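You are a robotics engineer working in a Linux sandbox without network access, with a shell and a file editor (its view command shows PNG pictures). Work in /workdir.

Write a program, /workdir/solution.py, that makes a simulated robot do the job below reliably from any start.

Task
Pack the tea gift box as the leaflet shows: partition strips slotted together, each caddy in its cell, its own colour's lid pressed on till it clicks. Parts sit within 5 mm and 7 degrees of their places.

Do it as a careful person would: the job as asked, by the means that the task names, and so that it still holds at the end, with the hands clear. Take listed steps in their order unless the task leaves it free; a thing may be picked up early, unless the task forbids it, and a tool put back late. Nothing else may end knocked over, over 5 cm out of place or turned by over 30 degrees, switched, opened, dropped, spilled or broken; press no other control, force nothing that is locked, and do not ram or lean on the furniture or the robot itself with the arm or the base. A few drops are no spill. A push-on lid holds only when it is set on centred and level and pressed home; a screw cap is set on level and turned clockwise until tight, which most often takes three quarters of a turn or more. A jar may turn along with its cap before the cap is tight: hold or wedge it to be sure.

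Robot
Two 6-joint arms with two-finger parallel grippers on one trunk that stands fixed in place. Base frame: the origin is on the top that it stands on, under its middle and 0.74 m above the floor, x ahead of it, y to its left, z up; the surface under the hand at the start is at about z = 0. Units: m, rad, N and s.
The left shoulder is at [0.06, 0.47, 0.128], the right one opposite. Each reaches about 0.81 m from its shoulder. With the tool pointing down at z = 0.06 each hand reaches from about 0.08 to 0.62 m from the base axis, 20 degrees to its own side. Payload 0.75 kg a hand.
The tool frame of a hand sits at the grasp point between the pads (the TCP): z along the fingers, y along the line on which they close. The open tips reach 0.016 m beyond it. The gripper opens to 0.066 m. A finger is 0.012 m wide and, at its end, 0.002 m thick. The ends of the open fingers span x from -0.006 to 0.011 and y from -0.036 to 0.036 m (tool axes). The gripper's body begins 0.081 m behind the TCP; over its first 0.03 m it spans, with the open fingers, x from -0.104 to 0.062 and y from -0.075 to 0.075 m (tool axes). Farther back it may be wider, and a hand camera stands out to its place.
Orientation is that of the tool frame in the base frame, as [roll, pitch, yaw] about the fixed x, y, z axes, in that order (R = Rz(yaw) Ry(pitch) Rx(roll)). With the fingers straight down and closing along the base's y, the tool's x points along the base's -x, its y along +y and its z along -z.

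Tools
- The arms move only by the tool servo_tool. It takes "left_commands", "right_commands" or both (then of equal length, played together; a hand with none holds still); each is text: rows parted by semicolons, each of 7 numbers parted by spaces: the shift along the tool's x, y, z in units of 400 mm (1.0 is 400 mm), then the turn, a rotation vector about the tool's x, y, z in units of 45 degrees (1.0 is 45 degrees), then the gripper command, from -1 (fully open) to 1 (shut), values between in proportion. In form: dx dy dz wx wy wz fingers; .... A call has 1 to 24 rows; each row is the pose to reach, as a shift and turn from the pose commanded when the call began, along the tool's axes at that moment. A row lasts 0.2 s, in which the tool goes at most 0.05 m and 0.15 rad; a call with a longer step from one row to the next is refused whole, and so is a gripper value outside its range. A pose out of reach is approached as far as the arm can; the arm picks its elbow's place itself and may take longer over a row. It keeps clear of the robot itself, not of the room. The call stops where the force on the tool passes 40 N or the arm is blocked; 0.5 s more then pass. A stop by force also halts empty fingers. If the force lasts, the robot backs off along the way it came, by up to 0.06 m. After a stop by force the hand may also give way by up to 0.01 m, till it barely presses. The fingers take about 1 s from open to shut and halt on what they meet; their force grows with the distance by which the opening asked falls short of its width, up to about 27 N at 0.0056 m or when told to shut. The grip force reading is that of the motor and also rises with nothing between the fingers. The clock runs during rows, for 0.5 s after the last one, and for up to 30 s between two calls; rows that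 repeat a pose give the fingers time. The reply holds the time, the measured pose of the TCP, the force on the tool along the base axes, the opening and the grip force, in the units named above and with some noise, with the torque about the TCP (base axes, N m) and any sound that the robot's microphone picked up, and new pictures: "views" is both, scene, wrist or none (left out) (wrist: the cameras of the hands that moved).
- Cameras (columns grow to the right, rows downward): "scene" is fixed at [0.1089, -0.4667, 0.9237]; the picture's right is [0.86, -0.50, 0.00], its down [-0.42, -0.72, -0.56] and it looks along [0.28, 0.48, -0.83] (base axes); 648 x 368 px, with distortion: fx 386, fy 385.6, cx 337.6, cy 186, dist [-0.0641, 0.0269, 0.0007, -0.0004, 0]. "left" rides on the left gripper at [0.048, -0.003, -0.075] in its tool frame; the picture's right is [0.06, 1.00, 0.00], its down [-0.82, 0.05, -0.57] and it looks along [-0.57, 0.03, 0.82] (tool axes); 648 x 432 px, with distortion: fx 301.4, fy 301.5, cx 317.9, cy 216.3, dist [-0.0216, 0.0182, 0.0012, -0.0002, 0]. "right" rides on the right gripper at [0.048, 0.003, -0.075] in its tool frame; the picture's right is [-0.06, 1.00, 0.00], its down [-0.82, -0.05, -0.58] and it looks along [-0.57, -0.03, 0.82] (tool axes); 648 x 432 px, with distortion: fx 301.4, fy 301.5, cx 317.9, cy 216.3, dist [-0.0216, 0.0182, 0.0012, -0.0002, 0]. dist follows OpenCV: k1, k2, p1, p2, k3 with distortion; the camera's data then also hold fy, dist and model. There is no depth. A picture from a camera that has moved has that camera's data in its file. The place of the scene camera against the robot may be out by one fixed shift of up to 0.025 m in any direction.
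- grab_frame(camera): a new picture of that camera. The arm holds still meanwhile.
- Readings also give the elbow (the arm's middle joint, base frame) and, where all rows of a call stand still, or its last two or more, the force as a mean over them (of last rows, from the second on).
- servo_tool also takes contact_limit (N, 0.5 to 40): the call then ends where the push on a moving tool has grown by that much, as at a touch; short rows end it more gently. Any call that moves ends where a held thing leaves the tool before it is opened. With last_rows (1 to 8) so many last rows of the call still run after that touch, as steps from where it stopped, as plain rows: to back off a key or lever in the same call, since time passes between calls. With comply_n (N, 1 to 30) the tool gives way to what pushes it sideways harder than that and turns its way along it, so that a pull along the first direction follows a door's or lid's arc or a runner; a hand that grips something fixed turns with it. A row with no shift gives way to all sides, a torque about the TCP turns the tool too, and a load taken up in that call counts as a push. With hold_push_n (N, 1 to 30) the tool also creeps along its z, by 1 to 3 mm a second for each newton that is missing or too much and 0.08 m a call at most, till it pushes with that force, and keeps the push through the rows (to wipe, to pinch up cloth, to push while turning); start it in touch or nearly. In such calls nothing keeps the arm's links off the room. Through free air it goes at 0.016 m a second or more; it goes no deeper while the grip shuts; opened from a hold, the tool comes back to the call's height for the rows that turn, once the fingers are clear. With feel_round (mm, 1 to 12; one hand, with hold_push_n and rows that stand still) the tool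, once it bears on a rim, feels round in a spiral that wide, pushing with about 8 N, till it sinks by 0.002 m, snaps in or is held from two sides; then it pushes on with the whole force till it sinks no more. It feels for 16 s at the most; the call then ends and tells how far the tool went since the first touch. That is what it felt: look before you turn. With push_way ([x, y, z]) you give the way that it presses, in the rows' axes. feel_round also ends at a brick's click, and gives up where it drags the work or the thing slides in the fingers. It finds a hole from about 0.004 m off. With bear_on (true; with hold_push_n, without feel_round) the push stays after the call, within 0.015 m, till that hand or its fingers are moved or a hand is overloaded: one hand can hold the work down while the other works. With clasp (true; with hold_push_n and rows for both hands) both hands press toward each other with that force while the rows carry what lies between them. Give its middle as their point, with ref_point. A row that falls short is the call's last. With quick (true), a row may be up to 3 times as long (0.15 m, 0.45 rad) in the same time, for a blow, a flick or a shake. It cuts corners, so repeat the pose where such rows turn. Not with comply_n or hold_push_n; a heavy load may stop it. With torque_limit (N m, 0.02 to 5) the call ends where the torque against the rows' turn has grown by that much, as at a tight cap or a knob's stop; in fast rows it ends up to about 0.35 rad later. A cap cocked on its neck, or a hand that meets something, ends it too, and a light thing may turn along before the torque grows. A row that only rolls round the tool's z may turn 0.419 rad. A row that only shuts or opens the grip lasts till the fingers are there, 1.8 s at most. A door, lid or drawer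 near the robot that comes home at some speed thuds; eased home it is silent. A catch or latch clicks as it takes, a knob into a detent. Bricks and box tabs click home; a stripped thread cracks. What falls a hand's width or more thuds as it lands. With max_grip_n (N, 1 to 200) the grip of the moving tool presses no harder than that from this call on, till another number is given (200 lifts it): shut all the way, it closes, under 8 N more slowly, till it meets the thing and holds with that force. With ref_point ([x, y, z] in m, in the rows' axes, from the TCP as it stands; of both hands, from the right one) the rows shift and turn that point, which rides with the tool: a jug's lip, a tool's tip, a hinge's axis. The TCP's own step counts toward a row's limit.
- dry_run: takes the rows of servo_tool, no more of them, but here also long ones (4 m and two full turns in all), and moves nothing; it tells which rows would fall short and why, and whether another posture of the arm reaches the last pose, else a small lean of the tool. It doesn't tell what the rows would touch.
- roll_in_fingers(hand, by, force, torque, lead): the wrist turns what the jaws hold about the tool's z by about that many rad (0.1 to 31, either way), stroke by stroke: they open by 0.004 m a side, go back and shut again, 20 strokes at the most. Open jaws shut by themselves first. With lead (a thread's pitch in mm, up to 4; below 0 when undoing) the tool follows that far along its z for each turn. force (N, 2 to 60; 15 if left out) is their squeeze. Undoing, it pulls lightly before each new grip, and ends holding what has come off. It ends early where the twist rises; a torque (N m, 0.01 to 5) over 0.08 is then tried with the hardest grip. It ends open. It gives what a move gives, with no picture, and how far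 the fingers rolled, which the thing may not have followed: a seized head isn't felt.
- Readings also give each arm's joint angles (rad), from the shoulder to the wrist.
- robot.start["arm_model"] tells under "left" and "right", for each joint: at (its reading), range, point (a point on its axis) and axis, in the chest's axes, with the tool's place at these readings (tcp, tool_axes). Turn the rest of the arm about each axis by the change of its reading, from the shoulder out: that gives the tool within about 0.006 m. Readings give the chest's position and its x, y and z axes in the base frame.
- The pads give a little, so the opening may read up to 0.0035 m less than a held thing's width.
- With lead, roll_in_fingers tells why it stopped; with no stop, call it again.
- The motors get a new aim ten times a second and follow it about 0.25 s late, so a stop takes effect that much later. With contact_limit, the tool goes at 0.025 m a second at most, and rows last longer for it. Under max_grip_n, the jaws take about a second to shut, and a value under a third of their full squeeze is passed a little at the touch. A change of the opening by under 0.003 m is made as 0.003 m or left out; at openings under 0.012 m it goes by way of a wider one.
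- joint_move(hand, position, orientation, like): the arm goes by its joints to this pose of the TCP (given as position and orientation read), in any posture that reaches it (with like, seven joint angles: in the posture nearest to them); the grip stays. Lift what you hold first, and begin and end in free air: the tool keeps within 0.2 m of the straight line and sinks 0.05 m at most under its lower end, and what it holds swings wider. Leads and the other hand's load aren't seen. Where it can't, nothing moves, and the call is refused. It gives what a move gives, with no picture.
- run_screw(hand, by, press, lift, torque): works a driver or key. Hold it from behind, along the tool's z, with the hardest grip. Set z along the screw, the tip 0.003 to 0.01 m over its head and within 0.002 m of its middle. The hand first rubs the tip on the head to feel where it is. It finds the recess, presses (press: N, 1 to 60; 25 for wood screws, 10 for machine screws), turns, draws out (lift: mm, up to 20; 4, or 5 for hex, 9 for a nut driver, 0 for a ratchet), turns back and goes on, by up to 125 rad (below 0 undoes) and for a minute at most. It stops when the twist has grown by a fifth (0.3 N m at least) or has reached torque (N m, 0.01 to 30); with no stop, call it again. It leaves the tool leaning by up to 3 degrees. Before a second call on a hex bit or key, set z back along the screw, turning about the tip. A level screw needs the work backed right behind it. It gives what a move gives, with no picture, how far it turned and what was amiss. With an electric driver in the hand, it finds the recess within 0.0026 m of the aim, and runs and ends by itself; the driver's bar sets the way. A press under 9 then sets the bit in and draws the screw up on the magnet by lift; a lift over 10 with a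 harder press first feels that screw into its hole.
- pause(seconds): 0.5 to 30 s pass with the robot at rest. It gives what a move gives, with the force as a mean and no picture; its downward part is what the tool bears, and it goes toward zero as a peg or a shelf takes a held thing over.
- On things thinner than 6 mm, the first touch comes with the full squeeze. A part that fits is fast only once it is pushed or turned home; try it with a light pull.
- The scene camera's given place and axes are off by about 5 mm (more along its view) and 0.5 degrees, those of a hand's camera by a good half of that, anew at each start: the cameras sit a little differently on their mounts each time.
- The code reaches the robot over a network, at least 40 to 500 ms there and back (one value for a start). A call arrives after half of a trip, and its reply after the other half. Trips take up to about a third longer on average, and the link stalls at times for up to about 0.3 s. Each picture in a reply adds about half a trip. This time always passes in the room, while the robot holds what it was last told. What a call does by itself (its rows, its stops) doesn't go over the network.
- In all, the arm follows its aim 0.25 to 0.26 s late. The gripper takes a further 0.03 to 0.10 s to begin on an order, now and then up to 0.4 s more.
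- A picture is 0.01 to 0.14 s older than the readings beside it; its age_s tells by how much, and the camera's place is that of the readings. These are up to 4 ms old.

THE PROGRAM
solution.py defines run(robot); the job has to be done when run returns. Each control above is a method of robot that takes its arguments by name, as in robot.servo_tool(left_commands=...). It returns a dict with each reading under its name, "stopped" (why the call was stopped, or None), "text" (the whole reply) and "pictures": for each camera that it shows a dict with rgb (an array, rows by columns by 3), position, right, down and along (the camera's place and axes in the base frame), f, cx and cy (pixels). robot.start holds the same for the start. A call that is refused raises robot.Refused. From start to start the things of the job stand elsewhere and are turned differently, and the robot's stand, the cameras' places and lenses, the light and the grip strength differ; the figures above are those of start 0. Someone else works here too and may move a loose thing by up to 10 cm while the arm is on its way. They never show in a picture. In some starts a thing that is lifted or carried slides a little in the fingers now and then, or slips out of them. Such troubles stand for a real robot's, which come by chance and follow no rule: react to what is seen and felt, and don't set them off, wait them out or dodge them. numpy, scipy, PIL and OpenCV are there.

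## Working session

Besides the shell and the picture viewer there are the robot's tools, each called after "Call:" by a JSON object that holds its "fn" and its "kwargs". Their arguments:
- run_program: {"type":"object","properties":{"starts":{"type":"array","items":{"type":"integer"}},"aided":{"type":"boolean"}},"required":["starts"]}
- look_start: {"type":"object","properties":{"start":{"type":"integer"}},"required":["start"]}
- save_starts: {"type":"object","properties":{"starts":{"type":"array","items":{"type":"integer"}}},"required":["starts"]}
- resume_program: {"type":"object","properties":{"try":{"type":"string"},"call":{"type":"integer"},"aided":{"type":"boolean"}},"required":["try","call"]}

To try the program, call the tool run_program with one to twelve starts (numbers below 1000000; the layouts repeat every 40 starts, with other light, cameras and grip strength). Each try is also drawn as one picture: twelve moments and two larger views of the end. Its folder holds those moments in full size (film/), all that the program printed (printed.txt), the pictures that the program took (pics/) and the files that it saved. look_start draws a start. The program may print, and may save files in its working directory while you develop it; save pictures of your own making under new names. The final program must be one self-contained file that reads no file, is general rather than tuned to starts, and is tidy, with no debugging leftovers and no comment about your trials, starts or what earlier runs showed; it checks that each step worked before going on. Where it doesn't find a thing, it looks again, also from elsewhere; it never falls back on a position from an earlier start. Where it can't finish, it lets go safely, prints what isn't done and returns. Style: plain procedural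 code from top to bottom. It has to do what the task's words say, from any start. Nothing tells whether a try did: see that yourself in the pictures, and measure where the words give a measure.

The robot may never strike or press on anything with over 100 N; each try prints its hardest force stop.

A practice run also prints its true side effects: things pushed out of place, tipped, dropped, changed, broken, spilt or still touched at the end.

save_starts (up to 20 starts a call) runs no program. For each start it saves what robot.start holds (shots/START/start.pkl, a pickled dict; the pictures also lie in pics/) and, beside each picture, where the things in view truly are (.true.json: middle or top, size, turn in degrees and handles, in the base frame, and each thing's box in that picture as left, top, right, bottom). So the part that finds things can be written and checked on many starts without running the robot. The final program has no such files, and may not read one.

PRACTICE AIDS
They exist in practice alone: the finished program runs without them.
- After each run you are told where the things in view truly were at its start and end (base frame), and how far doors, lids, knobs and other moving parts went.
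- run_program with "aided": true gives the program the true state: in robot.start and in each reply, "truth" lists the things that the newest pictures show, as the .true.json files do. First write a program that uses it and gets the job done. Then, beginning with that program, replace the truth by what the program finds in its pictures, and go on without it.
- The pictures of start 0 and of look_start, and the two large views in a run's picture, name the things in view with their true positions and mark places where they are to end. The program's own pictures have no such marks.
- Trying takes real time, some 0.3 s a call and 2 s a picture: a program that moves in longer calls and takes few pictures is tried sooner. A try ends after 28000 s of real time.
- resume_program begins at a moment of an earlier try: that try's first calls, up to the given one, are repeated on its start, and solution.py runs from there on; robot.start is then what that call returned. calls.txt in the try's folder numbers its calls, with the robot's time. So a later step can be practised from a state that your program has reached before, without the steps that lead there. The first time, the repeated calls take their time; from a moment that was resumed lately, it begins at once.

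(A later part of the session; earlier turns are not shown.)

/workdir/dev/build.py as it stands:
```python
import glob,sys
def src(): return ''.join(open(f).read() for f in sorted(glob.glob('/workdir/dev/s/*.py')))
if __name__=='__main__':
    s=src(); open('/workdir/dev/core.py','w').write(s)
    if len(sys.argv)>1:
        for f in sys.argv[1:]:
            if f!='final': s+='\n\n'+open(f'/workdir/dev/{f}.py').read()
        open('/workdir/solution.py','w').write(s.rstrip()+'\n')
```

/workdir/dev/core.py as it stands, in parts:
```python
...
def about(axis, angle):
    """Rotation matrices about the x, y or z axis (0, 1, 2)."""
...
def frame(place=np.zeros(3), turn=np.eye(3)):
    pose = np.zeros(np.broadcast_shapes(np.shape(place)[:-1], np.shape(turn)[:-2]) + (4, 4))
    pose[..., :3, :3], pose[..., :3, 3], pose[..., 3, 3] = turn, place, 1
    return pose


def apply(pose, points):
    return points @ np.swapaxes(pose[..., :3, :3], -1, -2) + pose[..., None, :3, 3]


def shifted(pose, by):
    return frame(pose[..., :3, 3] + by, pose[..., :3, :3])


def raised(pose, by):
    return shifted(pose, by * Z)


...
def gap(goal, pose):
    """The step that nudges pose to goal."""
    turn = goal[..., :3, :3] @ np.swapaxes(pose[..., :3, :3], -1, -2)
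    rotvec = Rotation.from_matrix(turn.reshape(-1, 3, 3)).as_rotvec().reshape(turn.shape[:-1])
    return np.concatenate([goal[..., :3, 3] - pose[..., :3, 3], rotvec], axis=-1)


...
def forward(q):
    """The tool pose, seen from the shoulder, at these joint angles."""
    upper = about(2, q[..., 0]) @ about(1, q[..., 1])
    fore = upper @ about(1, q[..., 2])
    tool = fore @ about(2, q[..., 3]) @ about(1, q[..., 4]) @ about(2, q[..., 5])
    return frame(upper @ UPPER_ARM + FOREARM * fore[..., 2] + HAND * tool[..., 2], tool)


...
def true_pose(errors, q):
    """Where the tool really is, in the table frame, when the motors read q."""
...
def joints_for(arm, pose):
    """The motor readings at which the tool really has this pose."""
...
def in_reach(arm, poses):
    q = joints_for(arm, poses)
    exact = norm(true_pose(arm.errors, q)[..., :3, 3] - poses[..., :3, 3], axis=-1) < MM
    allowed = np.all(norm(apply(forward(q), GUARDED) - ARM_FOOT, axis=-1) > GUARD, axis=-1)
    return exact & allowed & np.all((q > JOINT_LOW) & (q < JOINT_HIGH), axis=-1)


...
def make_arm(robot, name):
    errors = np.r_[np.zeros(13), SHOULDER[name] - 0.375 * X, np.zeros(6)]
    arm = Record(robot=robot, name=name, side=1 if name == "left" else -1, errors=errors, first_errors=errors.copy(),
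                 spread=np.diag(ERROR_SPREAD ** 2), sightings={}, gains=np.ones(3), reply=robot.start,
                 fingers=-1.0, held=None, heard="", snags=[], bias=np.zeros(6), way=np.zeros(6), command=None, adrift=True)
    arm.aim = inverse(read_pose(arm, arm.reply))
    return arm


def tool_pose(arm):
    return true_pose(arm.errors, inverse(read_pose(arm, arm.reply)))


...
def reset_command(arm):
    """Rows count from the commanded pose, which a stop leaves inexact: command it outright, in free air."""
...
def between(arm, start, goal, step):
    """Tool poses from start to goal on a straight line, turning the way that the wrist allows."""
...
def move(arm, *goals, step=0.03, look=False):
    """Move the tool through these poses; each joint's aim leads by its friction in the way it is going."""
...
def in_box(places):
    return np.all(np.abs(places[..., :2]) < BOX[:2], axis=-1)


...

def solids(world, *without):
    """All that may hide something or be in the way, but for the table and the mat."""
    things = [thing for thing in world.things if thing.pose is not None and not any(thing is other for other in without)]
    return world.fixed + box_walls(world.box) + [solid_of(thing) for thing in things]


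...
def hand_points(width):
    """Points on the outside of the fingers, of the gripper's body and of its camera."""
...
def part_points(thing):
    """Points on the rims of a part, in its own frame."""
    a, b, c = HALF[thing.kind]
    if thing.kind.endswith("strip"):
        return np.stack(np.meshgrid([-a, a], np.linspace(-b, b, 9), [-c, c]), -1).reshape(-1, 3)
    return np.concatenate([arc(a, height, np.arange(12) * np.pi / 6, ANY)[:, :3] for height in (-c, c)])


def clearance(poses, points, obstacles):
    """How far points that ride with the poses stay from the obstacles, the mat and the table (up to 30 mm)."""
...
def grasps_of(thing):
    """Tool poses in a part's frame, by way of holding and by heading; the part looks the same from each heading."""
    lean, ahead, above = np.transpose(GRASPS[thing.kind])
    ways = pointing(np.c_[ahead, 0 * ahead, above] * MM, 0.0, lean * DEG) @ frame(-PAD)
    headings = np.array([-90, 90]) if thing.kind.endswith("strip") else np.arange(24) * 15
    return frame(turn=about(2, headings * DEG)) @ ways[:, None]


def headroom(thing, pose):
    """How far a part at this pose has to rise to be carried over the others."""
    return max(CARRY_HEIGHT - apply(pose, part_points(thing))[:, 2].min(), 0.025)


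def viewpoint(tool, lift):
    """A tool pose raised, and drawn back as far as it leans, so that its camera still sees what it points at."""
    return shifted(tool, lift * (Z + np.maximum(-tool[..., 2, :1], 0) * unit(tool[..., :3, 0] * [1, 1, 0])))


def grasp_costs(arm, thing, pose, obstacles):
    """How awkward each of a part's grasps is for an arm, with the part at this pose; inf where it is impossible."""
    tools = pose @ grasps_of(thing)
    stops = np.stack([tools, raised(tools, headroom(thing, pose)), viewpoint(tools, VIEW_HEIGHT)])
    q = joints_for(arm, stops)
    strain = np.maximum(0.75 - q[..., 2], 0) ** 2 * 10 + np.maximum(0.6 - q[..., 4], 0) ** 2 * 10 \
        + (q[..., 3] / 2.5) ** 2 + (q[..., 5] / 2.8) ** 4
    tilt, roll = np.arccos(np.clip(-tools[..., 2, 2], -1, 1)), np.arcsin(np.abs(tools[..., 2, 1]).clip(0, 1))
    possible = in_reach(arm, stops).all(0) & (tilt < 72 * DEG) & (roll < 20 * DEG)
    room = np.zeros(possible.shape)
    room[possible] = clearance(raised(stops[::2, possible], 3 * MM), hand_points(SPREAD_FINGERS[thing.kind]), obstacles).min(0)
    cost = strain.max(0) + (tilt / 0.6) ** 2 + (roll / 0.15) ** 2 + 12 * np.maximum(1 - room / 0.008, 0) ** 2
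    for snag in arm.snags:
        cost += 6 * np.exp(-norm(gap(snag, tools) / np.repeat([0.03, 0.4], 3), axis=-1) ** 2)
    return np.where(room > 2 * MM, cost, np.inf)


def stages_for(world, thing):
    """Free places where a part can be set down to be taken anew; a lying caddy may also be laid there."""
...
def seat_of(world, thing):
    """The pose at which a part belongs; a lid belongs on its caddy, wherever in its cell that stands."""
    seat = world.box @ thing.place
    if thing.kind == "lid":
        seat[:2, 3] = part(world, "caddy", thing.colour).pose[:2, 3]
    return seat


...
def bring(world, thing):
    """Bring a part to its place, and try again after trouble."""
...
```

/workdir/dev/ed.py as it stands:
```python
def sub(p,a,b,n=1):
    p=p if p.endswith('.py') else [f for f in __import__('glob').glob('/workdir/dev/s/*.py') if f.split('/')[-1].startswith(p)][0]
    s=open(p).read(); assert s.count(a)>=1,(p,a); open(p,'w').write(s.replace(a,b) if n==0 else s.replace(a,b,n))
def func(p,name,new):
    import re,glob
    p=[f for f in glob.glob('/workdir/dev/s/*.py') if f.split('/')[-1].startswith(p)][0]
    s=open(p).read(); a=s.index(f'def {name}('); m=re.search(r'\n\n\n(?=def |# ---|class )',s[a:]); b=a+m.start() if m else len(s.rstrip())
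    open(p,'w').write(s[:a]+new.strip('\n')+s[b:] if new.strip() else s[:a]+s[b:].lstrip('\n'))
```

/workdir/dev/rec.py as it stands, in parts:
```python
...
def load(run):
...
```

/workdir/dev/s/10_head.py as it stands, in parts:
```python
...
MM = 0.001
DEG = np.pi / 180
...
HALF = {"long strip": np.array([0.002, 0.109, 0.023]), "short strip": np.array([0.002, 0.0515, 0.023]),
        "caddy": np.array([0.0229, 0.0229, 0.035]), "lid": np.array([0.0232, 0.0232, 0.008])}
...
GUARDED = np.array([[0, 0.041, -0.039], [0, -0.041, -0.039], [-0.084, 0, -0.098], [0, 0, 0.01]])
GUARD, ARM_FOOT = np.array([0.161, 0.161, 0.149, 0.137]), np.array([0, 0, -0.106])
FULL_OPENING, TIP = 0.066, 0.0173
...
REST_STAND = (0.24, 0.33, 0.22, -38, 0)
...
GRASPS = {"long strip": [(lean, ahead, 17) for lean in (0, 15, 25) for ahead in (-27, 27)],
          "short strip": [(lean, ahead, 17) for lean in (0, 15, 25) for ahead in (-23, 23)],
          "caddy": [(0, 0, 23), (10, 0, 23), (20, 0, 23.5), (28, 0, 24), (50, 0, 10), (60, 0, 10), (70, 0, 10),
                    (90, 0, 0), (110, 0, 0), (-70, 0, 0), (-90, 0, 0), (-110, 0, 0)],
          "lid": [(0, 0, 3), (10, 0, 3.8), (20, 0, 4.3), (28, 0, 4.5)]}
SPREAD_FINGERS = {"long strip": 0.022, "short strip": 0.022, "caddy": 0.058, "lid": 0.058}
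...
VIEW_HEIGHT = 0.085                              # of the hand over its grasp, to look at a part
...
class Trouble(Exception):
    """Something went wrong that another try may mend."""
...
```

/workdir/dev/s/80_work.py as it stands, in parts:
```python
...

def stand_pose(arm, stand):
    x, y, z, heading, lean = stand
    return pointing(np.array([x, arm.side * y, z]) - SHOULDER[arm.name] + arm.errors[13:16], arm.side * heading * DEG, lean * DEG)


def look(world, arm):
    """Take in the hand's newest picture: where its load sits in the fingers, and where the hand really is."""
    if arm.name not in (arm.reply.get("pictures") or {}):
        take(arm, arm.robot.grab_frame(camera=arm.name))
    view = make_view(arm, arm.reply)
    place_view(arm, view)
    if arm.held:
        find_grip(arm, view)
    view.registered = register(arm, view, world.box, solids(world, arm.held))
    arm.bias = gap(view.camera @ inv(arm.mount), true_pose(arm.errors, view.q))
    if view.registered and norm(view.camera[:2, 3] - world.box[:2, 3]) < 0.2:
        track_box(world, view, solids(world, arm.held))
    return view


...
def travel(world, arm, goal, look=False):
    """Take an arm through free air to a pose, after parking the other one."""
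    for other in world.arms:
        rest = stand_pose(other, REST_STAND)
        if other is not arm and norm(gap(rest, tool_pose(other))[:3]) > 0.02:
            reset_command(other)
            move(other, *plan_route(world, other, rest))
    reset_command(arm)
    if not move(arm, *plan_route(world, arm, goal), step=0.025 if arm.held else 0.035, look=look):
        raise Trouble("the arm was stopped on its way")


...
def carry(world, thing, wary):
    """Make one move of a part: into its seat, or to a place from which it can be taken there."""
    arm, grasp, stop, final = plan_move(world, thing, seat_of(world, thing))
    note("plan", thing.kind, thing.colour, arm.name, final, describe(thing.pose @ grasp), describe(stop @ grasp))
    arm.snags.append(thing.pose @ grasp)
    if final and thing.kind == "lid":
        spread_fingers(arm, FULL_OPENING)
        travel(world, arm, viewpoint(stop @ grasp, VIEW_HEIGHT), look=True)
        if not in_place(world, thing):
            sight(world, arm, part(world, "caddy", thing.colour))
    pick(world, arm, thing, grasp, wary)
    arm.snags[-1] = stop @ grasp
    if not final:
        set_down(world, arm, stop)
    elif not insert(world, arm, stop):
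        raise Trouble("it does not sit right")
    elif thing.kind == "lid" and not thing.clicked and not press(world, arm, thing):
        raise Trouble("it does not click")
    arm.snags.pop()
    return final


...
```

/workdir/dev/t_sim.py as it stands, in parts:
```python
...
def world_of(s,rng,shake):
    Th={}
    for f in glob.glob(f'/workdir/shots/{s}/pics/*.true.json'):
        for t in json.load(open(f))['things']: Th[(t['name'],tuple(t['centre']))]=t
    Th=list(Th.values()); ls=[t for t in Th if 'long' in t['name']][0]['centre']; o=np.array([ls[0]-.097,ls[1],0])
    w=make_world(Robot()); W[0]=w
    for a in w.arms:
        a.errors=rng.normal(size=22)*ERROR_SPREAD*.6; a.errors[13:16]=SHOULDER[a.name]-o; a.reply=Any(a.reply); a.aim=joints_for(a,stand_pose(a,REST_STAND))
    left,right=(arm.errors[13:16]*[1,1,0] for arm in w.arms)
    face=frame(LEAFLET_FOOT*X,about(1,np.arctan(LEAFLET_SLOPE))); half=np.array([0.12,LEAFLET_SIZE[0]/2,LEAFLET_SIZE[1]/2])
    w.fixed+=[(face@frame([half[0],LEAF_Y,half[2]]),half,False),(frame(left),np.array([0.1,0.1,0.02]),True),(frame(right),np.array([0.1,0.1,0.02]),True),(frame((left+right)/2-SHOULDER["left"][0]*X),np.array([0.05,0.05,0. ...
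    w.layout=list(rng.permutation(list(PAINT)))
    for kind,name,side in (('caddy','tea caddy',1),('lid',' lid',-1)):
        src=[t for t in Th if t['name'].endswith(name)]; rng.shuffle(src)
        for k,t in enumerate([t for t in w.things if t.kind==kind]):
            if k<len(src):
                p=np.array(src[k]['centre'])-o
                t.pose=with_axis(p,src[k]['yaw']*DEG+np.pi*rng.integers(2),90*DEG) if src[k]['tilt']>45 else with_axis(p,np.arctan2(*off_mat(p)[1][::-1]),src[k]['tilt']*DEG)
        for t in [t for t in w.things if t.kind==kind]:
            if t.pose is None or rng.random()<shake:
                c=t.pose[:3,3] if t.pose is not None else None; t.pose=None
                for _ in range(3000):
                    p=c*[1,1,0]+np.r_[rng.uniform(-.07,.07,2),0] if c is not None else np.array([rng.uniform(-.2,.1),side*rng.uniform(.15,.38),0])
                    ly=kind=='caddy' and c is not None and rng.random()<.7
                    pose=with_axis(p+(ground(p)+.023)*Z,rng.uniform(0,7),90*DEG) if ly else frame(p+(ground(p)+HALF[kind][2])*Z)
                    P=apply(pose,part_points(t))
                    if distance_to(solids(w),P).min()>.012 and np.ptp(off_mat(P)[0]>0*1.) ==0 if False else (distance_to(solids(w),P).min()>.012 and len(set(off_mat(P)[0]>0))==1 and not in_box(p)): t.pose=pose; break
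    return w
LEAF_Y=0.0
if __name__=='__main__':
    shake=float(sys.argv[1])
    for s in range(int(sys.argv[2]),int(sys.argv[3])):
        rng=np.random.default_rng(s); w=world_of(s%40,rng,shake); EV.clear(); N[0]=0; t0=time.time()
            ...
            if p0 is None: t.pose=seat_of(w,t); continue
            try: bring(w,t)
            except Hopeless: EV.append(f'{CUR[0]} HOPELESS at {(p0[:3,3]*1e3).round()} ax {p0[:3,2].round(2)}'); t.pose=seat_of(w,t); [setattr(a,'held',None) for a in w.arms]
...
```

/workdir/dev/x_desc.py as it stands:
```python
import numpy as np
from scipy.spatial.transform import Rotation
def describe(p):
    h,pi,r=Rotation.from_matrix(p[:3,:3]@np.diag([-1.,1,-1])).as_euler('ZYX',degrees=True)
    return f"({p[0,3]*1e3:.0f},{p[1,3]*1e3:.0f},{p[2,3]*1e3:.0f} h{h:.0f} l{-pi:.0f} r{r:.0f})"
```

```bash
cd /workdir/dev; cat > t_q.py <<'E'
from t_sim import *
import pickle
np.set_printoptions(linewidth=200,suppress=True,precision=2)
out=[]
for s in range(40):
    Th={}
    for f in glob.glob(f'/workdir/shots/{s}/pics/*.true.json'):
        for t in json.load(open(f))['things']: Th[(t['name'],tuple(t['centre']))]=t
    out.append(f"{s}:"+' '.join(f"({t['centre'][0]*1e3:.0f},{t['centre'][1]*1e3:.0f} y{t['yaw']:.0f}{'' if t['tilt']==90 else ' t%d'%t['tilt']})" for t in Th.values() if t['tilt']>45))
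print(' | '.join(o for o in out if not o.endswith(':')))
rng=np.random.default_rng(14); w=world_of(14,rng,0)
t=[t for t in w.things if abs(t.pose[1,3]-.431)<.002][0]; arm=w.arms[0]; print(arm.errors[13:16])
for flip in (0,1):
  pose=t.pose@frame(turn=about(0,np.pi*flip)); tools=pose@grasps_of(t)
  for i in range(len(tools)):
    j=np.argmin(tools[i,:,2,2]); 
    if tools[i,j,2,2]<-.4:
        T_=tools[i,j]; st=np.stack([T_,raised(T_,headroom(t,pose)),viewpoint(T_,VIEW_HEIGHT)]); q=joints_for(arm,st)
        print(flip,GRASPS['caddy'][i][0],describe(T_),in_reach(arm,st),q[0],(norm(apply(forward(q),GUARDED)-ARM_FOOT,axis=-1)-GUARD).min(1),clearance(st,hand_points(.058),solids(w,t)))
E
python t_q.py
```

```text
2:(175,115 y-93) | 4:(582,258 y90) | 5:(163,252 y84) (578,309 y-89) | 7:(124,336 y93) | 9:(232,428 y177) | 11:(518,297 y-95) (236,430 y-180) | 12:(580,286 y98) | 13:(168,261 y-91) | 14:(526,253 y82) (192,431 y-177) (102,252 y-88) | 16:(567,222 y-94) | 19:(281,424 y2) (165,237 y-86) | 20:(282,434 y1) | 22:(162,229 y94) | 23:(405,393 y3) | 24:(433,384 y177) (271,379 y-178) | 25:(305,373 y-175) | 28:(148,298 y-90) | 31:(177,281 y94) | 34:(164,106 y-93) (346,381 y1) (167,206 y83) | 35:(171,195 y89) | 37:(576,221 y-91) (277,374 y-6) | 38:(375,373 y177)
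[-0.29  0.47  0.13]
0 28 (-192,429,24 h-177 l-62 r0) [False False False] [-2.58  0.14  3.07  0.65  1.08 -0.06] [-0.09 -0.06 -0.07] [-0.03  0.03  0.03]
0 50 (-177,430,28 h-177 l-40 r0) [False False False] [-1.86 -0.81  3.13  0.82  1.23  0.83] [-0.1  -0.02 -0.03] [-0.    0.03  0.03]
0 60 (-176,430,29 h-177 l-30 r0) [False False False] [-1.24 -0.96  3.07  0.72  1.01  1.51] [-0.09 -0.   -0.02] [0.01 0.03 0.03]
0 70 (-174,430,31 h-177 l-20 r0) [False  True  True] [-0.75 -0.88  3.    0.44  0.86  2.13] [-0.08  0.02  0.  ] [0.01 0.03 0.03]
0 90 (-161,431,32 h-177 l-0 r0) [False  True  True] [-0.32 -0.51  2.8   0.12  0.92  2.74] [-0.04  0.02  0.01] [0.01 0.03 0.03]
0 110 (-158,431,33 h-177 l20 r0) [False  True  True] [-0.2  -0.2   2.61  0.04  1.13  2.91] [-0.02  0.02  0.03] [0.01 0.03 0.03]
0 -70 (-158,431,33 h3 l20 r0) [False  True  True] [-0.62 -0.82  2.97  0.43  0.77 -0.89] [-0.03  0.03  0.  ] [0.01 0.03 0.03]
0 -90 (-155,431,32 h3 l-0 r0) [False  True  True] [-0.3  -0.5   2.79  0.12  0.9  -0.39] [-0.03  0.02  0.01] [0.01 0.03 0.03]
0 -110 (-152,431,31 h3 l-20 r0) [False  True  True] [-0.19 -0.18  2.6   0.04  1.11 -0.22] [-0.01  0.02  0.01] [0.01 0.03 0.03]
1 28 (-124,433,24 h3 l-62 r-0) [ True  True  True] [-0.1   0.46  2.18  0.    1.64 -0.12] [0.   0.04 0.03] [-0.04  0.03  0.02]
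1 50 (-139,432,28 h3 l-40 r-0) [False  True  True] [-0.13  0.14  2.4   0.01  1.35 -0.16] [-0.01  0.02  0.02] [0.01 0.03 0.03]
1 60 (-140,432,29 h3 l-30 r0) [False  True  True] [-0.15 -0.01  2.48  0.02  1.23 -0.18] [-0.01  0.03  0.02] [0.01 0.03 0.03]
1 70 (-142,432,31 h3 l-20 r0) [False  True  True] [-0.18 -0.15  2.57  0.04  1.11 -0.22] [-0.01  0.03  0.02] [0.01 0.03 0.03]
1 90 (-155,431,32 h3 l-0 r0) [False  True  True] [-0.3  -0.5   2.79  0.12  0.9  -0.39] [-0.03  0.02  0.01] [0.01 0.03 0.03]
1 110 (-158,431,33 h3 l20 r0) [False  True  True] [-0.62 -0.82  2.97  0.43  0.77 -0.89] [-0.03  0.03  0.  ] [0.01 0.03 0.03]
1 -70 (-158,431,33 h-177 l20 r0) [False  True  True] [-0.2  -0.2   2.61  0.04  1.13  2.91] [-0.02  0.02  0.03] [0.01 0.03 0.03]
1 -90 (-161,431,32 h-177 l0 r0) [False  True  True] [-0.32 -0.51  2.8   0.12  0.92  2.74] [-0.04  0.02  0.01] [0.01 0.03 0.03]
1 -110 (-164,431,31 h-177 l-20 r0) [False  True  True] [-0.65 -0.83  2.98  0.43  0.79  2.22] [-0.08  0.02  0.  ] [0.01 0.03 0.03]
```

```bash
cd /workdir/dev; python - <<'E'
from ed import *
sub('10','''(50, 0, 10), (60, 0, 10), (70, 0, 10),
                    (90, 0, 0), (110, 0, 0), (-70, 0, 0), (-90, 0, 0), (-110, 0, 0)],''','''(50, 0, 10), (60, 0, 10), (70, 0, 10),
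                    *[(way * lean, 0, above) for way in (1, -1)
                      for lean, above in ((50, 20), (70, 15), (90, 0), (110, 0), (110, -20), (130, -20))]],''')
sub('t_sim.py',"+np.pi*rng.integers(2),","+np.pi*FLIP[0],")
sub('t_sim.py',"LEAF_Y=0.0","LEAF_Y=0.0; FLIP=[0]")
sub('t_sim.py',"for s in range(int(sys.argv[2]),int(sys.argv[3])):","FLIP[0]=int(sys.argv[2])\n    for s in map(int,sys.argv[3:]):")
sub('t_sim.py',"            try: bring(w,t)","            if shake<0 and p0[2,2]>.5: t.pose=seat_of(w,t); continue\n            try: bring(w,t)")
E
python build.py; L="2 4 5 7 9 11 12 13 14 16 19 20 22 23 24 25 28 31 34 35 37 38"; (time python t_sim.py -1 0 $L) > /tmp/a1.txt 2>&1 & python t_sim.py -1 1 $L > /tmp/a2.txt 2>&1; wait; cat /tmp/a1.txt /tmp/a2.txt | cut -c1-150 | head -60
```

```text
2 moves 1 5s 
   5c near 0 (27,32,76 h-90 l50 r0) descend 
   5c near -0 (27,32,76 h-90 l50 r0) let_go
9 moves 3 11s 
   4c the way is not free right True (-150,171,36 h-90 l-40 r-0) (24,78,76 h45 l50 r0)
13 moves 2 11s 
   7c near 0 (29,-90,71 h-75 l-50 r0) descend 
   7c near -0 (29,-90,71 h-75 l-50 r0) let_go
19 moves 7 28s 
   7c the way is not free right True (-233,214,32 h94 l40 r0) (29,-90,71 h-75 l-50 r0) 
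   7c the way is not free right False (-233,214,32 h94 l40 r-0) (-241,48,58 h-15 l-50 r0) 
   7c the way is not free right False (-233,214,32 h94 l40 r-0) (-245,42,58 h-60 l-50 r0)
28 moves 2 6s 
   6c near 0 (-252,219,28 h-90 l-40 r0) pick
34 moves 5 24s 
   4c near -0 (22,80,76 h15 l50 r-0) let_go
37 moves 4 20s 
   5c near 0 (27,32,76 h-90 l50 r0) descend 
   5c near -0 (27,32,76 h-90 l50 r0) let_go
38 moves 1 8s 
   12c near -0 (-32,80,76 h15 l50 r-0) let_go

real	4m43.921s
user	4m38.384s
sys	0m3.753s
2 moves 1 5s 
   5c near 0 (27,32,76 h-90 l50 r0) descend 
   5c near -0 (27,32,76 h-90 l50 r0) let_go
9 moves 3 11s 
   4c the way is not free right True (-150,171,36 h-90 l-40 r-0) (24,78,76 h45 l50 r0)
14 moves 7 34s 
   7c near 0 (29,-90,71 h-75 l-50 r0) descend 
   7c near -0 (29,-90,71 h-75 l-50 r0) let_go
22 moves 1 5s 
   5c near 0 (27,32,76 h-90 l50 r-0) descend 
   5c near -0 (27,32,76 h-90 l50 r-0) let_go
28 moves 7 34s 
   6c the way is not free right True (-150,127,40 h90 l40 r-0) (29,-36,71 h-75 l-50 r0) 
   6c the way is not free right True (-150,121,36 h-90 l-40 r-0) (27,-32,76 h90 l50 r-0) 
   6c the way is not free right True (-150,127,40 h90 l40 r0) (25,-36,71 h-105 l-50 r0) 
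   6c the way is not free right False (-150,127,40 h90 l40 r0) (-108,95,66 h-150 l-50 r0)
34 moves 6 32s 
   12c near -0 (-31,79,76 h30 l50 r0) let_go 
   15c the way is not free right False (-236,233,32 h83 l40 r0) (-159,100,66 h180 l-50 r0)
37 moves 3 15s 
   5c near 0 (27,32,76 h-90 l50 r0) descend 
   5c near -0 (27,32,76 h-90 l50 r0) let_go 
   15c jump travel
```

```bash
cd /workdir/dev; python - <<'E'
from ed import *
func('70','plan_route','''
def routes_between(arm, start, goal):
    """Ways from one tool pose to another, as lists of poses: straight, higher up, drawn back, or joint by joint."""
    yield [goal]
    top = max(start[2, 3], goal[2, 3])
    lifted = [[raised(pose, top + lift - pose[2, 3]) for pose in (start, goal)] for lift in (0, 0.03, 0.06, 0.12)]
    for ends in lifted[:3]:
        yield ends + [goal]
    straight = between(arm, start, goal, 0.01)
    for lift in (0, 0.04):
        for back in (0.05, 0.1, 0.2, -0.05):
            yield [shifted(straight[len(straight) // 2], np.array([-back, 0, lift])), goal]
    for ends in [[start, goal]] + lifted:
        yield list(true_pose(arm.errors, np.linspace(*joints_for(arm, np.array(ends)), 12))) + [goal]


def plan_route(world, arm, start, goal, load=None, grip=None):
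    """Poses that lead the hand and its load to a goal, in reach and as clear of everything as may be."""
    points = hand_points(2 * HALF[load.kind][0] if load else FULL_OPENING)
    if load:
        points = np.r_[points, apply(grip, part_points(load))]
    best = (-0.008, None)
    for route in routes_between(arm, start, goal):
        poses = np.concatenate([start[None]] + [between(arm, a, b, 0.012) for a, b in zip([start] + route, route)])
        if in_reach(arm, poses[3:]).all() and np.abs(np.diff(joints_for(arm, poses), axis=0)).max() < 0.2:
            room = clearance(poses, points, solids(world, load))
            gain = 0.0005 * np.arange(len(room))
            margin = (room - np.minimum(0.015, np.minimum(room[0] + gain, room[-1] + gain[::-1]))).min()
            best = max(best, (margin, route), key=lambda found: found[0])
            if margin > -MM:
                break
    return best[1]
''')
sub('70','''    possible = in_reach(arm, stops).all(0) & (tilt < 72 * DEG) & (roll < 20 * DEG)''','''    possible = in_reach(arm, stops).all(0) & (tilt < (32 if in_box(pose[:3, 3]) else 72) * DEG) & (roll < 20 * DEG)''')
sub('70','''    for snag in arm.snags:
        cost += 6 * np.exp(-norm(gap(snag, tools) / np.repeat([0.03, 0.4], 3), axis=-1) ** 2)
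''','')
func('70','plan_move','''
def snag_costs(arm, tools):
    """What comes on top for tool poses like those that have led to trouble."""
    return sum(6 * np.exp(-norm(gap(snag, tools) / np.repeat([0.03, 0.4], 3), axis=-1) ** 2) for snag in arm.snags)


def plan_move(world, thing, goal):
    """The first move on the easiest way to the goal: the arm, its grasp, the part's next pose, and if that is the goal."""
    obstacles, grasps = solids(world, thing), grasps_of(thing)

    def costs_at(poses):
        return np.array([[grasp_costs(arm, thing, pose, obstacles) + snag_costs(arm, pose @ grasps)
                          for arm in world.arms] for pose in poses])

    poses = np.array([thing.pose, goal])
    costs = costs_at(poses)
    for attempt in range(24):
        if len(poses) == 2 and costs.min(-1).sum(0).min() > 8 and not thing.kind.endswith("strip"):
            stages = stages_for(world, thing)
            poses, costs = np.r_[poses, stages], np.r_[costs, costs_at(stages)]
        easiest = costs.min(-1).reshape(len(poses), -1)
        distance = norm(poses[:, None, :3, 3] - poses[None, :, :3, 3], axis=-1)
        moves = easiest[:, None] + easiest[None] + 5 + 5 * distance[..., None]
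        onward = np.where(np.arange(len(poses)) == 1, 0, np.inf)
        for _ in range(3):
            onward = np.minimum(onward, (moves.min(-1) + onward).min(1))
        total = moves[0] + onward[:, None]
        if not np.isfinite(total.min()):
            break
        stop, hand, way = np.unravel_index(np.argmin(total), costs.shape[:3])
        arm, (first, last) = world.arms[hand], np.argmin(costs[[0, stop], hand, way], axis=-1)
        grasp, leaving = grasps[way, first], poses[stop] @ grasps[way, last]
        lifted = raised(thing.pose @ grasp, headroom(thing, thing.pose))
        if not plan_route(world, arm, stand_pose(arm, REST_STAND), viewpoint(thing.pose @ grasp, VIEW_HEIGHT)):
            costs[0, hand, way, first] = np.inf
        elif not plan_route(world, arm, lifted, raised(leaving, headroom(thing, poses[stop])), thing, inv(grasp)):
            costs[stop, hand, way, last] = np.inf
            costs[0, hand, way] += 1
        else:
            return arm, grasp, leaving @ inv(grasp), stop == 1
    raise Trouble("no hand can take it there")
''')
func('80','travel','''
def go(world, arm, goal, look=False):
    """Take an arm through free air to a pose, if need be by way of its place of rest."""
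    reset_command(arm)
    start, rest, load = true_pose(arm.errors, arm.aim), stand_pose(arm, REST_STAND), (arm.held, arm.grip)
    route = plan_route(world, arm, start, goal, *load)
    if route is None:
        halves = [plan_route(world, arm, *ends, *load) for ends in ((start, rest), (rest, goal))]
        if None in halves:
            raise Trouble("the way is not free")
        route = halves[0] + halves[1]
    if not move(arm, *route, step=0.025 if arm.held else 0.035, look=look):
        raise Trouble("the arm was stopped on its way")


def travel(world, arm, goal, look=False):
    """Take an arm to a pose, after parking the other one."""
    for other in world.arms:
        rest = stand_pose(other, REST_STAND)
        if other is not arm and norm(gap(rest, tool_pose(other))[:3]) > 0.02:
            go(world, other, rest)
    go(world, arm, goal, look)
''')
sub('50','held=None, heard','held=None, grip=None, heard')
s=open('s/80_work.py').read(); a=s.index('def stand_pose('); b=s.index('def look(')
sp=s[a:b]; open('s/80_work.py','w').write(s[:a]+s[b:]); sub('70','def solids(',sp+'def solids(')
E
python build.py; L="2 4 5 7 9 11 12 13 14 16 19 20 22 23 24 25 28 31 34 35 37 38"; (time python t_sim.py -1 0 $L) > /tmp/a1.txt 2>&1 & python t_sim.py -1 1 $L > /tmp/a2.txt 2>&1; wait; cat /tmp/a1.txt /tmp/a2.txt | cut -c1-150 | head -60
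```

```text
28 moves 2 6s 
   6c near 0 (-252,219,28 h-90 l-40 r0) pick

real	4m51.367s
user	4m35.444s
sys	0m3.910s
```

```bash
cd /workdir/dev; python build.py x_dev; cat cfg.json
```

```text
{}
```

Call:
{"fn": "run_program", "kwargs": {"starts": [6,8,9,11,13,14,19,34], "aided": true}}

```text
start 6: the program ran to its end; ended at 1170 s after 753 calls; force stops 0; side effects: none; picture: runs/022_start6/film.png
truly, at the start (base frame, m): long partition strip middle [0.497, -0.05, 0.031], turned -90.0 degrees; short partition strip middle [0.234, -0.05, 0.031], turned -90.0 degrees; short partition strip middle [0.272, -0.05, 0.031], turned -90.0 degrees; short partition strip middle [0.31, -0.05, 0.031], turned -90.0 degrees; tea caddy middle [0.479, 0.273, 0.043], turned -124.0 degrees; tea caddy middle [0.231, 0.11, 0.043], turned 19.0 degrees; tea caddy middle [0.329, 0.303, 0.043], turned 167.0 degrees; tea caddy middle [0.455, 0.134, 0.043], turned -4.0 degrees; tea caddy middle [0.452, 0.196, 0.043], turned -90.0 degrees; tea caddy middle [0.379, 0.104, 0.043], turned 164.0 degrees; tea caddy middle [0.223, 0.232, 0.043], turned -26.0 degrees; tea caddy middle [0.252, 0.318, 0.043], turned -24.0 degrees; red caddy lid middle [0.372, -0.22, 0.016], turned -90.0 degrees; yellow caddy lid middle [0.209, -0.393, 0.014], turned -123.0 degrees; green caddy lid middle [0.522, -0.316, 0.016], turned -22.0 degrees; white caddy lid middle [0.129, -0.275, 0.008], turned 98.0 degrees
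truly, at the end (base frame, m): long partition strip middle [0.4, -0.052, 0.035], turned -90.0 degrees; short partition strip middle [0.4, -0.106, 0.035], turned -179.0 degrees; short partition strip middle [0.4, 0.003, 0.035], turned 0.0 degrees; short partition strip middle [0.401, -0.051, 0.035], turned -180.0 degrees; tea caddy middle [0.427, 0.03, 0.047], turned -153.0 degrees; tea caddy middle [0.43, -0.024, 0.047], turned -10.0 degrees; tea caddy middle [0.428, -0.079, 0.047], turned 168.0 degrees; tea caddy middle [0.428, -0.132, 0.047], turned -18.0 degrees; tea caddy middle [0.374, 0.029, 0.047], turned -45.0 degrees; tea caddy middle [0.373, -0.025, 0.047], turned 12.0 degrees; tea caddy middle [0.375, -0.08, 0.047], turned 49.0 degrees; tea caddy middle [0.373, -0.133, 0.047], turned -98.0 degrees; red caddy lid middle [0.427, 0.03, 0.079], turned -45.0 degrees; orange caddy lid middle [0.43, -0.024, 0.078], turned -117.0 degrees; yellow caddy lid middle [0.428, -0.079, 0.078], turned 117.0 degrees; green caddy lid middle [0.428, -0.132, 0.078], turned 99.0 degrees
yellow lid: the fingers met something
blue caddy: it slipped out of the fingers
black caddy: something has been moved

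start 8: the program ran to its end; ended at 1070 s after 675 calls; force stops 0; side effects: none; picture: runs/022_start8/film.png
truly, at the start (base frame, m): long partition strip middle [0.497, 0.05, 0.031], turned -90.0 degrees; short partition strip middle [0.234, 0.05, 0.031], turned -90.0 degrees; short partition strip middle [0.272, 0.05, 0.031], turned -90.0 degrees; short partition strip middle [0.31, 0.05, 0.031], turned -90.0 degrees; tea caddy middle [0.384, 0.312, 0.043], turned 154.0 degrees; tea caddy middle [0.168, 0.225, 0.035], turned 135.0 degrees; tea caddy middle [0.441, 0.387, 0.043], turned -99.0 degrees; tea caddy middle [0.452, 0.22, 0.043], turned -102.0 degrees; tea caddy middle [0.452, 0.296, 0.043], turned -90.0 degrees; tea caddy middle [0.372, 0.22, 0.043], turned -78.0 degrees; tea caddy middle [0.243, 0.393, 0.043], turned 54.0 degrees; tea caddy middle [0.257, 0.47, 0.035], turned 175.0 degrees; red caddy lid middle [0.368, -0.142, 0.016], turned -15.0 degrees; orange caddy lid middle [0.284, -0.081, 0.016], turned -132.0 degrees; yellow caddy lid middle [0.129, -0.105, 0.008], turned 59.0 degrees; green caddy lid middle [0.357, -0.324, 0.016], turned -1.0 degrees
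truly, at the end (base frame, m): long partition strip middle [0.401, 0.049, 0.035], turned -90.0 degrees; short partition strip middle [0.4, -0.004, 0.035], turned 180.0 degrees; short partition strip middle [0.401, 0.103, 0.035], turned 1.0 degrees; short partition strip middle [0.401, 0.049, 0.035], turned 1.0 degrees; tea caddy middle [0.428, 0.131, 0.047], turned 168.0 degrees; tea caddy middle [0.427, 0.075, 0.047], turned -105.0 degrees; tea caddy middle [0.428, 0.022, 0.047], turned -143.0 degrees; tea caddy middle [0.427, -0.033, 0.047], turned -116.0 degrees; tea caddy middle [0.373, 0.128, 0.047], turned -90.0 degrees; tea caddy middle [0.373, 0.074, 0.047], turned 12.0 degrees; tea caddy middle [0.375, 0.022, 0.047], turned 114.0 degrees; tea caddy middle [0.374, -0.03, 0.047], turned 70.0 degrees; red caddy lid middle [0.428, 0.131, 0.078], turned 74.0 degrees; orange caddy lid middle [0.427, 0.075, 0.078], turned -162.0 degrees; yellow caddy lid middle [0.428, 0.022, 0.078], turned 90.0 degrees; green caddy lid middle [0.427, -0.033, 0.078], turned -16.0 degrees
red caddy: it is not where it was

start 9: the program ran to its end; ended at 1398 s after 691 calls; force stops 0; side effects: none; picture: runs/022_start9/film.png
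truly, at the start (base frame, m): long partition strip middle [0.497, 0.0, 0.031], turned -90.0 degrees; short partition strip middle [0.234, 0.0, 0.031], turned -90.0 degrees; short partition strip middle [0.272, 0.0, 0.031], turned -90.0 degrees; short partition strip middle [0.31, 0.0, 0.031], turned -90.0 degrees; tea caddy middle [0.374, 0.293, 0.043], turned -12.0 degrees; tea caddy middle [0.144, 0.203, 0.035], turned 56.0 degrees; tea caddy middle [0.345, 0.375, 0.043], turned 93.0 degrees; tea caddy middle [0.452, 0.17, 0.043], turned -102.0 degrees; tea caddy middle [0.473, 0.282, 0.043], turned 8.0 degrees; tea caddy middle [0.372, 0.17, 0.043], turned -78.0 degrees; tea caddy middle [0.232, 0.428, 0.023], turned 177.0 degrees; tea caddy middle [0.238, 0.281, 0.043], turned 17.0 degrees; red caddy lid middle [0.372, -0.17, 0.016], turned -90.0 degrees; orange caddy lid middle [0.083, -0.091, 0.008], turned 110.0 degrees; yellow caddy lid middle [0.235, -0.258, 0.016], turned 5.0 degrees; green caddy lid middle [0.503, -0.257, 0.016], turned -72.0 degrees
truly, at the end (base frame, m): long partition strip middle [0.399, 0.0, 0.035], turned -89.0 degrees; short partition strip middle [0.399, -0.054, 0.035], turned -179.0 degrees; short partition strip middle [0.399, 0.054, 0.035], turned 1.0 degrees; short partition strip middle [0.399, 0.0, 0.035], turned -179.0 degrees; tea caddy middle [0.423, 0.08, 0.047], turned 19.0 degrees; tea caddy middle [0.427, 0.029, 0.047], turned 72.0 degrees; tea caddy middle [0.425, -0.028, 0.047], turned 78.0 degrees; tea caddy middle [0.425, -0.083, 0.047], turned -56.0 degrees; tea caddy middle [0.369, 0.081, 0.047], turned -7.0 degrees; tea caddy middle [0.373, 0.025, 0.047], turned 13.0 degrees; tea caddy middle [0.372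, -0.029, 0.047], turned -144.0 degrees; tea caddy middle [0.372, -0.082, 0.047], turned -28.0 degrees; red caddy lid middle [0.423, 0.08, 0.078], turned -41.0 degrees; orange caddy lid middle [0.427, 0.029, 0.078], turned 35.0 degrees; yellow caddy lid middle [0.425, -0.028, 0.078], turned 50.0 degrees; green caddy lid middle [0.425, -0.083, 0.078], turned -58.0 degrees
purple caddy: it slipped out of the fingers

start 11: the program ran to its end; ended at 1214 s after 704 calls; force stops 0; side effects: none; picture: runs/022_start11/film.png
truly, at the start (base frame, m): long partition strip middle [0.447, 0.0, 0.031], turned -90.0 degrees; short partition strip middle [0.184, 0.0, 0.031], turned -90.0 degrees; short partition strip middle [0.222, 0.0, 0.031], turned -90.0 degrees; short partition strip middle [0.26, 0.0, 0.031], turned -90.0 degrees; tea caddy middle [0.403, 0.291, 0.043], turned -169.0 degrees; tea caddy middle [0.195, 0.176, 0.043], turned 62.0 degrees; tea caddy middle [0.357, 0.367, 0.043], turned 46.0 degrees; tea caddy middle [0.439, 0.177, 0.043], turned -98.0 degrees; tea caddy middle [0.518, 0.297, 0.023], turned -95.0 degrees; tea caddy middle [0.322, 0.17, 0.043], turned -78.0 degrees; tea caddy middle [0.236, 0.43, 0.023], turned -180.0 degrees; tea caddy middle [0.062, 0.264, 0.035], turned 152.0 degrees; red caddy lid middle [0.322, -0.17, 0.016], turned -90.0 degrees; orange caddy lid middle [0.205, -0.337, 0.016], turned 3.0 degrees; yellow caddy lid middle [0.218, -0.223, 0.016], turned -138.0 degrees; green caddy lid middle [0.297, -0.33, 0.016], turned -171.0 degrees
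truly, at the end (base frame, m): long partition strip middle [0.351, 0.001, 0.035], turned -90.0 degrees; short partition strip middle [0.35, -0.053, 0.035], turned 179.0 degrees; short partition strip middle [0.351, 0.055, 0.035], turned -1.0 degrees; short partition strip middle [0.351, 0.001, 0.035], turned -1.0 degrees; tea caddy middle [0.378, 0.081, 0.047], turned 160.0 degrees; tea caddy middle [0.376, 0.026, 0.047], turned -163.0 degrees; tea caddy middle [0.377, -0.026, 0.047], turned 16.0 degrees; tea caddy middle [0.377, -0.081, 0.047], turned -114.0 degrees; tea caddy middle [0.324, 0.081, 0.047], turned 101.0 degrees; tea caddy middle [0.324, 0.03, 0.047], turned 14.0 degrees; tea caddy middle [0.322, -0.025, 0.047], turned 125.0 degrees; tea caddy middle [0.322, -0.081, 0.047], turned 122.0 degrees; red caddy lid middle [0.378, 0.081, 0.079], turned -105.0 degrees; orange caddy lid middle [0.376, 0.026, 0.079], turned 77.0 degrees; yellow caddy lid middle [0.377, -0.026, 0.078], turned -141.0 degrees; green caddy lid middle [0.377, -0.081, 0.078], turned -96.0 degrees

start 13: the program ran to its end; ended at 843 s after 485 calls; force stops 0; side effects: none; picture: runs/022_start13/film.png
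truly, at the start (base frame, m): long partition strip middle [0.497, -0.05, 0.031], turned -90.0 degrees; short partition strip middle [0.234, -0.05, 0.031], turned -90.0 degrees; short partition strip middle [0.272, -0.05, 0.031], turned -90.0 degrees; short partition strip middle [0.31, -0.05, 0.031], turned -90.0 degrees; tea caddy middle [0.486, 0.303, 0.043], turned -138.0 degrees; tea caddy middle [0.234, 0.084, 0.043], turned -48.0 degrees; tea caddy middle [0.34, 0.199, 0.043], turned 167.0 degrees; tea caddy middle [0.467, 0.116, 0.043], turned 24.0 degrees; tea caddy middle [0.493, 0.221, 0.043], turned -62.0 degrees; tea caddy middle [0.362, 0.126, 0.043], turned 24.0 degrees; tea caddy middle [0.168, 0.261, 0.023], turned -91.0 degrees; tea caddy middle [0.174, 0.215, 0.035], turned -170.0 degrees; red caddy lid middle [0.372, -0.22, 0.016], turned -90.0 degrees; orange caddy lid middle [0.226, -0.166, 0.016], turned -14.0 degrees; yellow caddy lid middle [0.133, -0.333, 0.008], turned 23.0 degrees; green caddy lid middle [0.419, -0.358, 0.016], turned -156.0 degrees
truly, at the end (base frame, m): long partition strip middle [0.398, -0.05, 0.035], turned -90.0 degrees; short partition strip middle [0.399, -0.105, 0.035], turned -180.0 degrees; short partition strip middle [0.398, 0.003, 0.035], turned 0.0 degrees; short partition strip middle [0.398, -0.05, 0.035], turned 180.0 degrees; tea caddy middle [0.426, 0.03, 0.047], turned -168.0 degrees; tea caddy middle [0.426, -0.025, 0.047], turned -78.0 degrees; tea caddy middle [0.425, -0.079, 0.047], turned 123.0 degrees; tea caddy middle [0.423, -0.132, 0.047], turned 9.0 degrees; tea caddy middle [0.372, 0.031, 0.047], turned -16.0 degrees; tea caddy middle [0.372, -0.024, 0.047], turned 9.0 degrees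; tea caddy middle [0.168, 0.261, 0.023], turned -91.0 degrees; tea caddy middle [0.174, 0.215, 0.035], turned -170.0 degrees; red caddy lid middle [0.426, 0.03, 0.079], turned -60.0 degrees; orange caddy lid middle [0.426, -0.025, 0.078], turned 1.0 degrees; yellow caddy lid middle [0.425, -0.079, 0.078], turned 40.0 degrees; green caddy lid middle [0.423, -0.132, 0.078], turned -21.0 degrees
purple caddy: no hand can take it there
purple caddy: no hand can take it there
purple caddy: no hand can take it there
purple caddy: no hand can take it there
purple caddy: no hand can take it there
purple caddy: no hand can take it there

start 14: the program ran to its end; ended at 384 s after 196 calls; force stops 0; side effects: none; picture: runs/022_start14/film.png
truly, at the start (base frame, m): long partition strip middle [0.447, 0.0, 0.031], turned -90.0 degrees; short partition strip middle [0.184, 0.0, 0.031], turned -90.0 degrees; short partition strip middle [0.222, 0.0, 0.031], turned -90.0 degrees; short partition strip middle [0.26, 0.0, 0.031], turned -90.0 degrees; tea caddy middle [0.322, 0.257, 0.043], turned 95.0 degrees; tea caddy middle [0.23, 0.203, 0.043], turned -116.0 degrees; tea caddy middle [0.526, 0.253, 0.023], turned 82.0 degrees; tea caddy middle [0.402, 0.17, 0.043], turned -102.0 degrees; tea caddy middle [0.405, 0.319, 0.043], turned 60.0 degrees; tea caddy middle [0.329, 0.178, 0.043], turned 143.0 degrees; tea caddy middle [0.192, 0.431, 0.023], turned -177.0 degrees; tea caddy middle [0.102, 0.252, 0.023], turned -88.0 degrees; red caddy lid middle [0.322, -0.17, 0.016], turned -90.0 degrees; orange caddy lid middle [0.233, -0.133, 0.016], turned 54.0 degrees; yellow caddy lid middle [0.172, -0.214, 0.016], turned -155.0 degrees;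 green caddy lid middle [0.359, -0.269, 0.016], turned 111.0 degrees
truly, at the end (base frame, m): long partition strip middle [0.35, 0.0, 0.035], turned -90.0 degrees; short partition strip middle [0.351, -0.053, 0.035], turned -180.0 degrees; short partition strip middle [0.351, 0.054, 0.035], turned 0.0 degrees; short partition strip middle [0.35, 0.0, 0.035], turned 179.0 degrees; tea caddy middle [0.378, 0.079, 0.047], turned 107.0 degrees; tea caddy middle [0.377, 0.026, 0.047], turned -178.0 degrees; tea caddy middle [0.526, 0.253, 0.023], turned 82.0 degrees; tea caddy middle [0.402, 0.17, 0.043], turned -102.0 degrees; tea caddy middle [0.405, 0.319, 0.043], turned 60.0 degrees; tea caddy middle [0.329, 0.178, 0.043], turned 143.0 degrees; tea caddy middle [0.192, 0.431, 0.023], turned -177.0 degrees; tea caddy middle [0.102, 0.252, 0.023], turned -88.0 degrees; red caddy lid middle [0.322, -0.17, 0.016], turned -90.0 degrees; orange caddy lid middle [0.233, -0.133, 0.016], turned 54.0 degrees; yellow caddy lid middle [0.172, -0.214, 0.016], turned -155.0 degrees; green caddy lid middle [0.359, -0.269, 0.016], turned 111.0 degrees
red caddy: it is not where it was
orange caddy: it slipped out of the fingers
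yellow caddy: no hand can take it there
yellow caddy: no hand can take it there
yellow caddy: no hand can take it there
yellow caddy: no hand can take it there
yellow caddy: no hand can take it there
yellow caddy: no hand can take it there

start 19: the program ran to its end; ended at 1096 s after 686 calls; force stops 0; side effects: none; picture: runs/022_start19/film.png
truly, at the start (base frame, m): long partition strip middle [0.497, 0.0, 0.031], turned -90.0 degrees; short partition strip middle [0.234, 0.0, 0.031], turned -90.0 degrees; short partition strip middle [0.272, 0.0, 0.031], turned -90.0 degrees; short partition strip middle [0.31, 0.0, 0.031], turned -90.0 degrees; tea caddy middle [0.356, 0.345, 0.043], turned 137.0 degrees; tea caddy middle [0.302, 0.161, 0.043], turned -179.0 degrees; tea caddy middle [0.452, 0.326, 0.043], turned 94.0 degrees; tea caddy middle [0.452, 0.17, 0.043], turned -102.0 degrees; tea caddy middle [0.477, 0.242, 0.043], turned 3.0 degrees; tea caddy middle [0.375, 0.153, 0.043], turned 82.0 degrees; tea caddy middle [0.281, 0.424, 0.023], turned 2.0 degrees; tea caddy middle [0.165, 0.237, 0.023], turned -86.0 degrees; red caddy lid middle [0.38, -0.163, 0.016], turned 171.0 degrees; orange caddy lid middle [0.257, -0.363, 0.016], turned 93.0 degrees; yellow caddy lid middle [0.291, -0.105, 0.016], turned -173.0 degrees; green caddy lid middle [0.412, -0.246, 0.016], turned 105.0 degrees
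truly, at the end (base frame, m): long partition strip middle [0.4, -0.002, 0.035], turned -90.0 degrees; short partition strip middle [0.4, -0.055, 0.035], turned 180.0 degrees; short partition strip middle [0.401, 0.052, 0.035], turned 0.0 degrees; short partition strip middle [0.401, -0.002, 0.035], turned 1.0 degrees; tea caddy middle [0.427, 0.027, 0.047], turned 165.0 degrees; tea caddy middle [0.427, -0.028, 0.047], turned 49.0 degrees; tea caddy middle [0.427, -0.081, 0.047], turned -42.0 degrees; tea caddy middle [0.375, 0.026, 0.047], turned 157.0 degrees; tea caddy middle [0.373, -0.027, 0.047], turned -82.0 degrees; tea caddy middle [0.373, -0.081, 0.047], turned 125.0 degrees; red caddy lid middle [0.427, 0.079, 0.078], turned 156.0 degrees; orange caddy lid middle [0.428, 0.027, 0.079], turned 108.0 degrees; yellow caddy lid middle [0.427, -0.028, 0.078], turned 127.0 degrees; green caddy lid middle [0.427, -0.081, 0.078], turned 150.0 degrees; white caddy lid middle [0.375, 0.08, 0.079], turned -123.0 degrees; blue caddy lid middle [0.375, 0.026, 0.078], turned -148.0 degrees

start 34: the program ran to its end; ended at 1266 s after 665 calls; force stops 0; side effects: none; picture: runs/022_start34/film.png
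truly, at the start (base frame, m): long partition strip middle [0.497, -0.05, 0.031], turned -90.0 degrees; short partition strip middle [0.234, -0.05, 0.031], turned -90.0 degrees; short partition strip middle [0.272, -0.05, 0.031], turned -90.0 degrees; short partition strip middle [0.31, -0.05, 0.031], turned -90.0 degrees; tea caddy middle [0.45, 0.283, 0.043], turned 69.0 degrees; tea caddy middle [0.164, 0.106, 0.023], turned -93.0 degrees; tea caddy middle [0.474, 0.205, 0.043], turned -133.0 degrees; tea caddy middle [0.49, 0.116, 0.043], turned -85.0 degrees; tea caddy middle [0.346, 0.381, 0.023], turned 1.0 degrees; tea caddy middle [0.372, 0.12, 0.043], turned -78.0 degrees; tea caddy middle [0.254, 0.308, 0.043], turned -59.0 degrees; tea caddy middle [0.167, 0.206, 0.023], turned 83.0 degrees; red caddy lid middle [0.372, -0.22, 0.016], turned -90.0 degrees; orange caddy lid middle [0.198, -0.345, 0.012], turned -1.0 degrees; yellow caddy lid middle [0.211, -0.238, 0.015], turned 21.0 degrees; green caddy lid middle [0.474, -0.318, 0.016], turned -5.0 degrees
truly, at the end (base frame, m): long partition strip middle [0.403, -0.051, 0.035], turned -90.0 degrees; short partition strip middle [0.402, -0.105, 0.035], turned 179.0 degrees; short partition strip middle [0.403, 0.003, 0.035], turned 0.0 degrees; short partition strip middle [0.403, -0.05, 0.035], turned 178.0 degrees; tea caddy middle [0.431, 0.03, 0.047], turned 54.0 degrees; tea caddy middle [0.428, -0.023, 0.047], turned 96.0 degrees; tea caddy middle [0.428, -0.08, 0.047], turned -132.0 degrees; tea caddy middle [0.428, -0.133, 0.047], turned -39.0 degrees; tea caddy middle [0.377, 0.029, 0.047], turned 108.0 degrees; tea caddy middle [0.376, -0.024, 0.047], turned -62.0 degrees; tea caddy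 middle [0.378, -0.074, 0.047], turned -72.0 degrees; tea caddy middle [0.376, -0.13, 0.047], turned -24.0 degrees; red caddy lid middle [0.432, 0.03, 0.079], turned -30.0 degrees; orange caddy lid middle [0.428, -0.023, 0.079], turned -122.0 degrees; yellow caddy lid middle [0.428, -0.08, 0.078], turned -55.0 degrees; green caddy lid middle [0.428, -0.133, 0.078], turned 130.0 degrees
white caddy: it is not where it was
purple lid: it does not sit right
purple lid: it is not where it was
```

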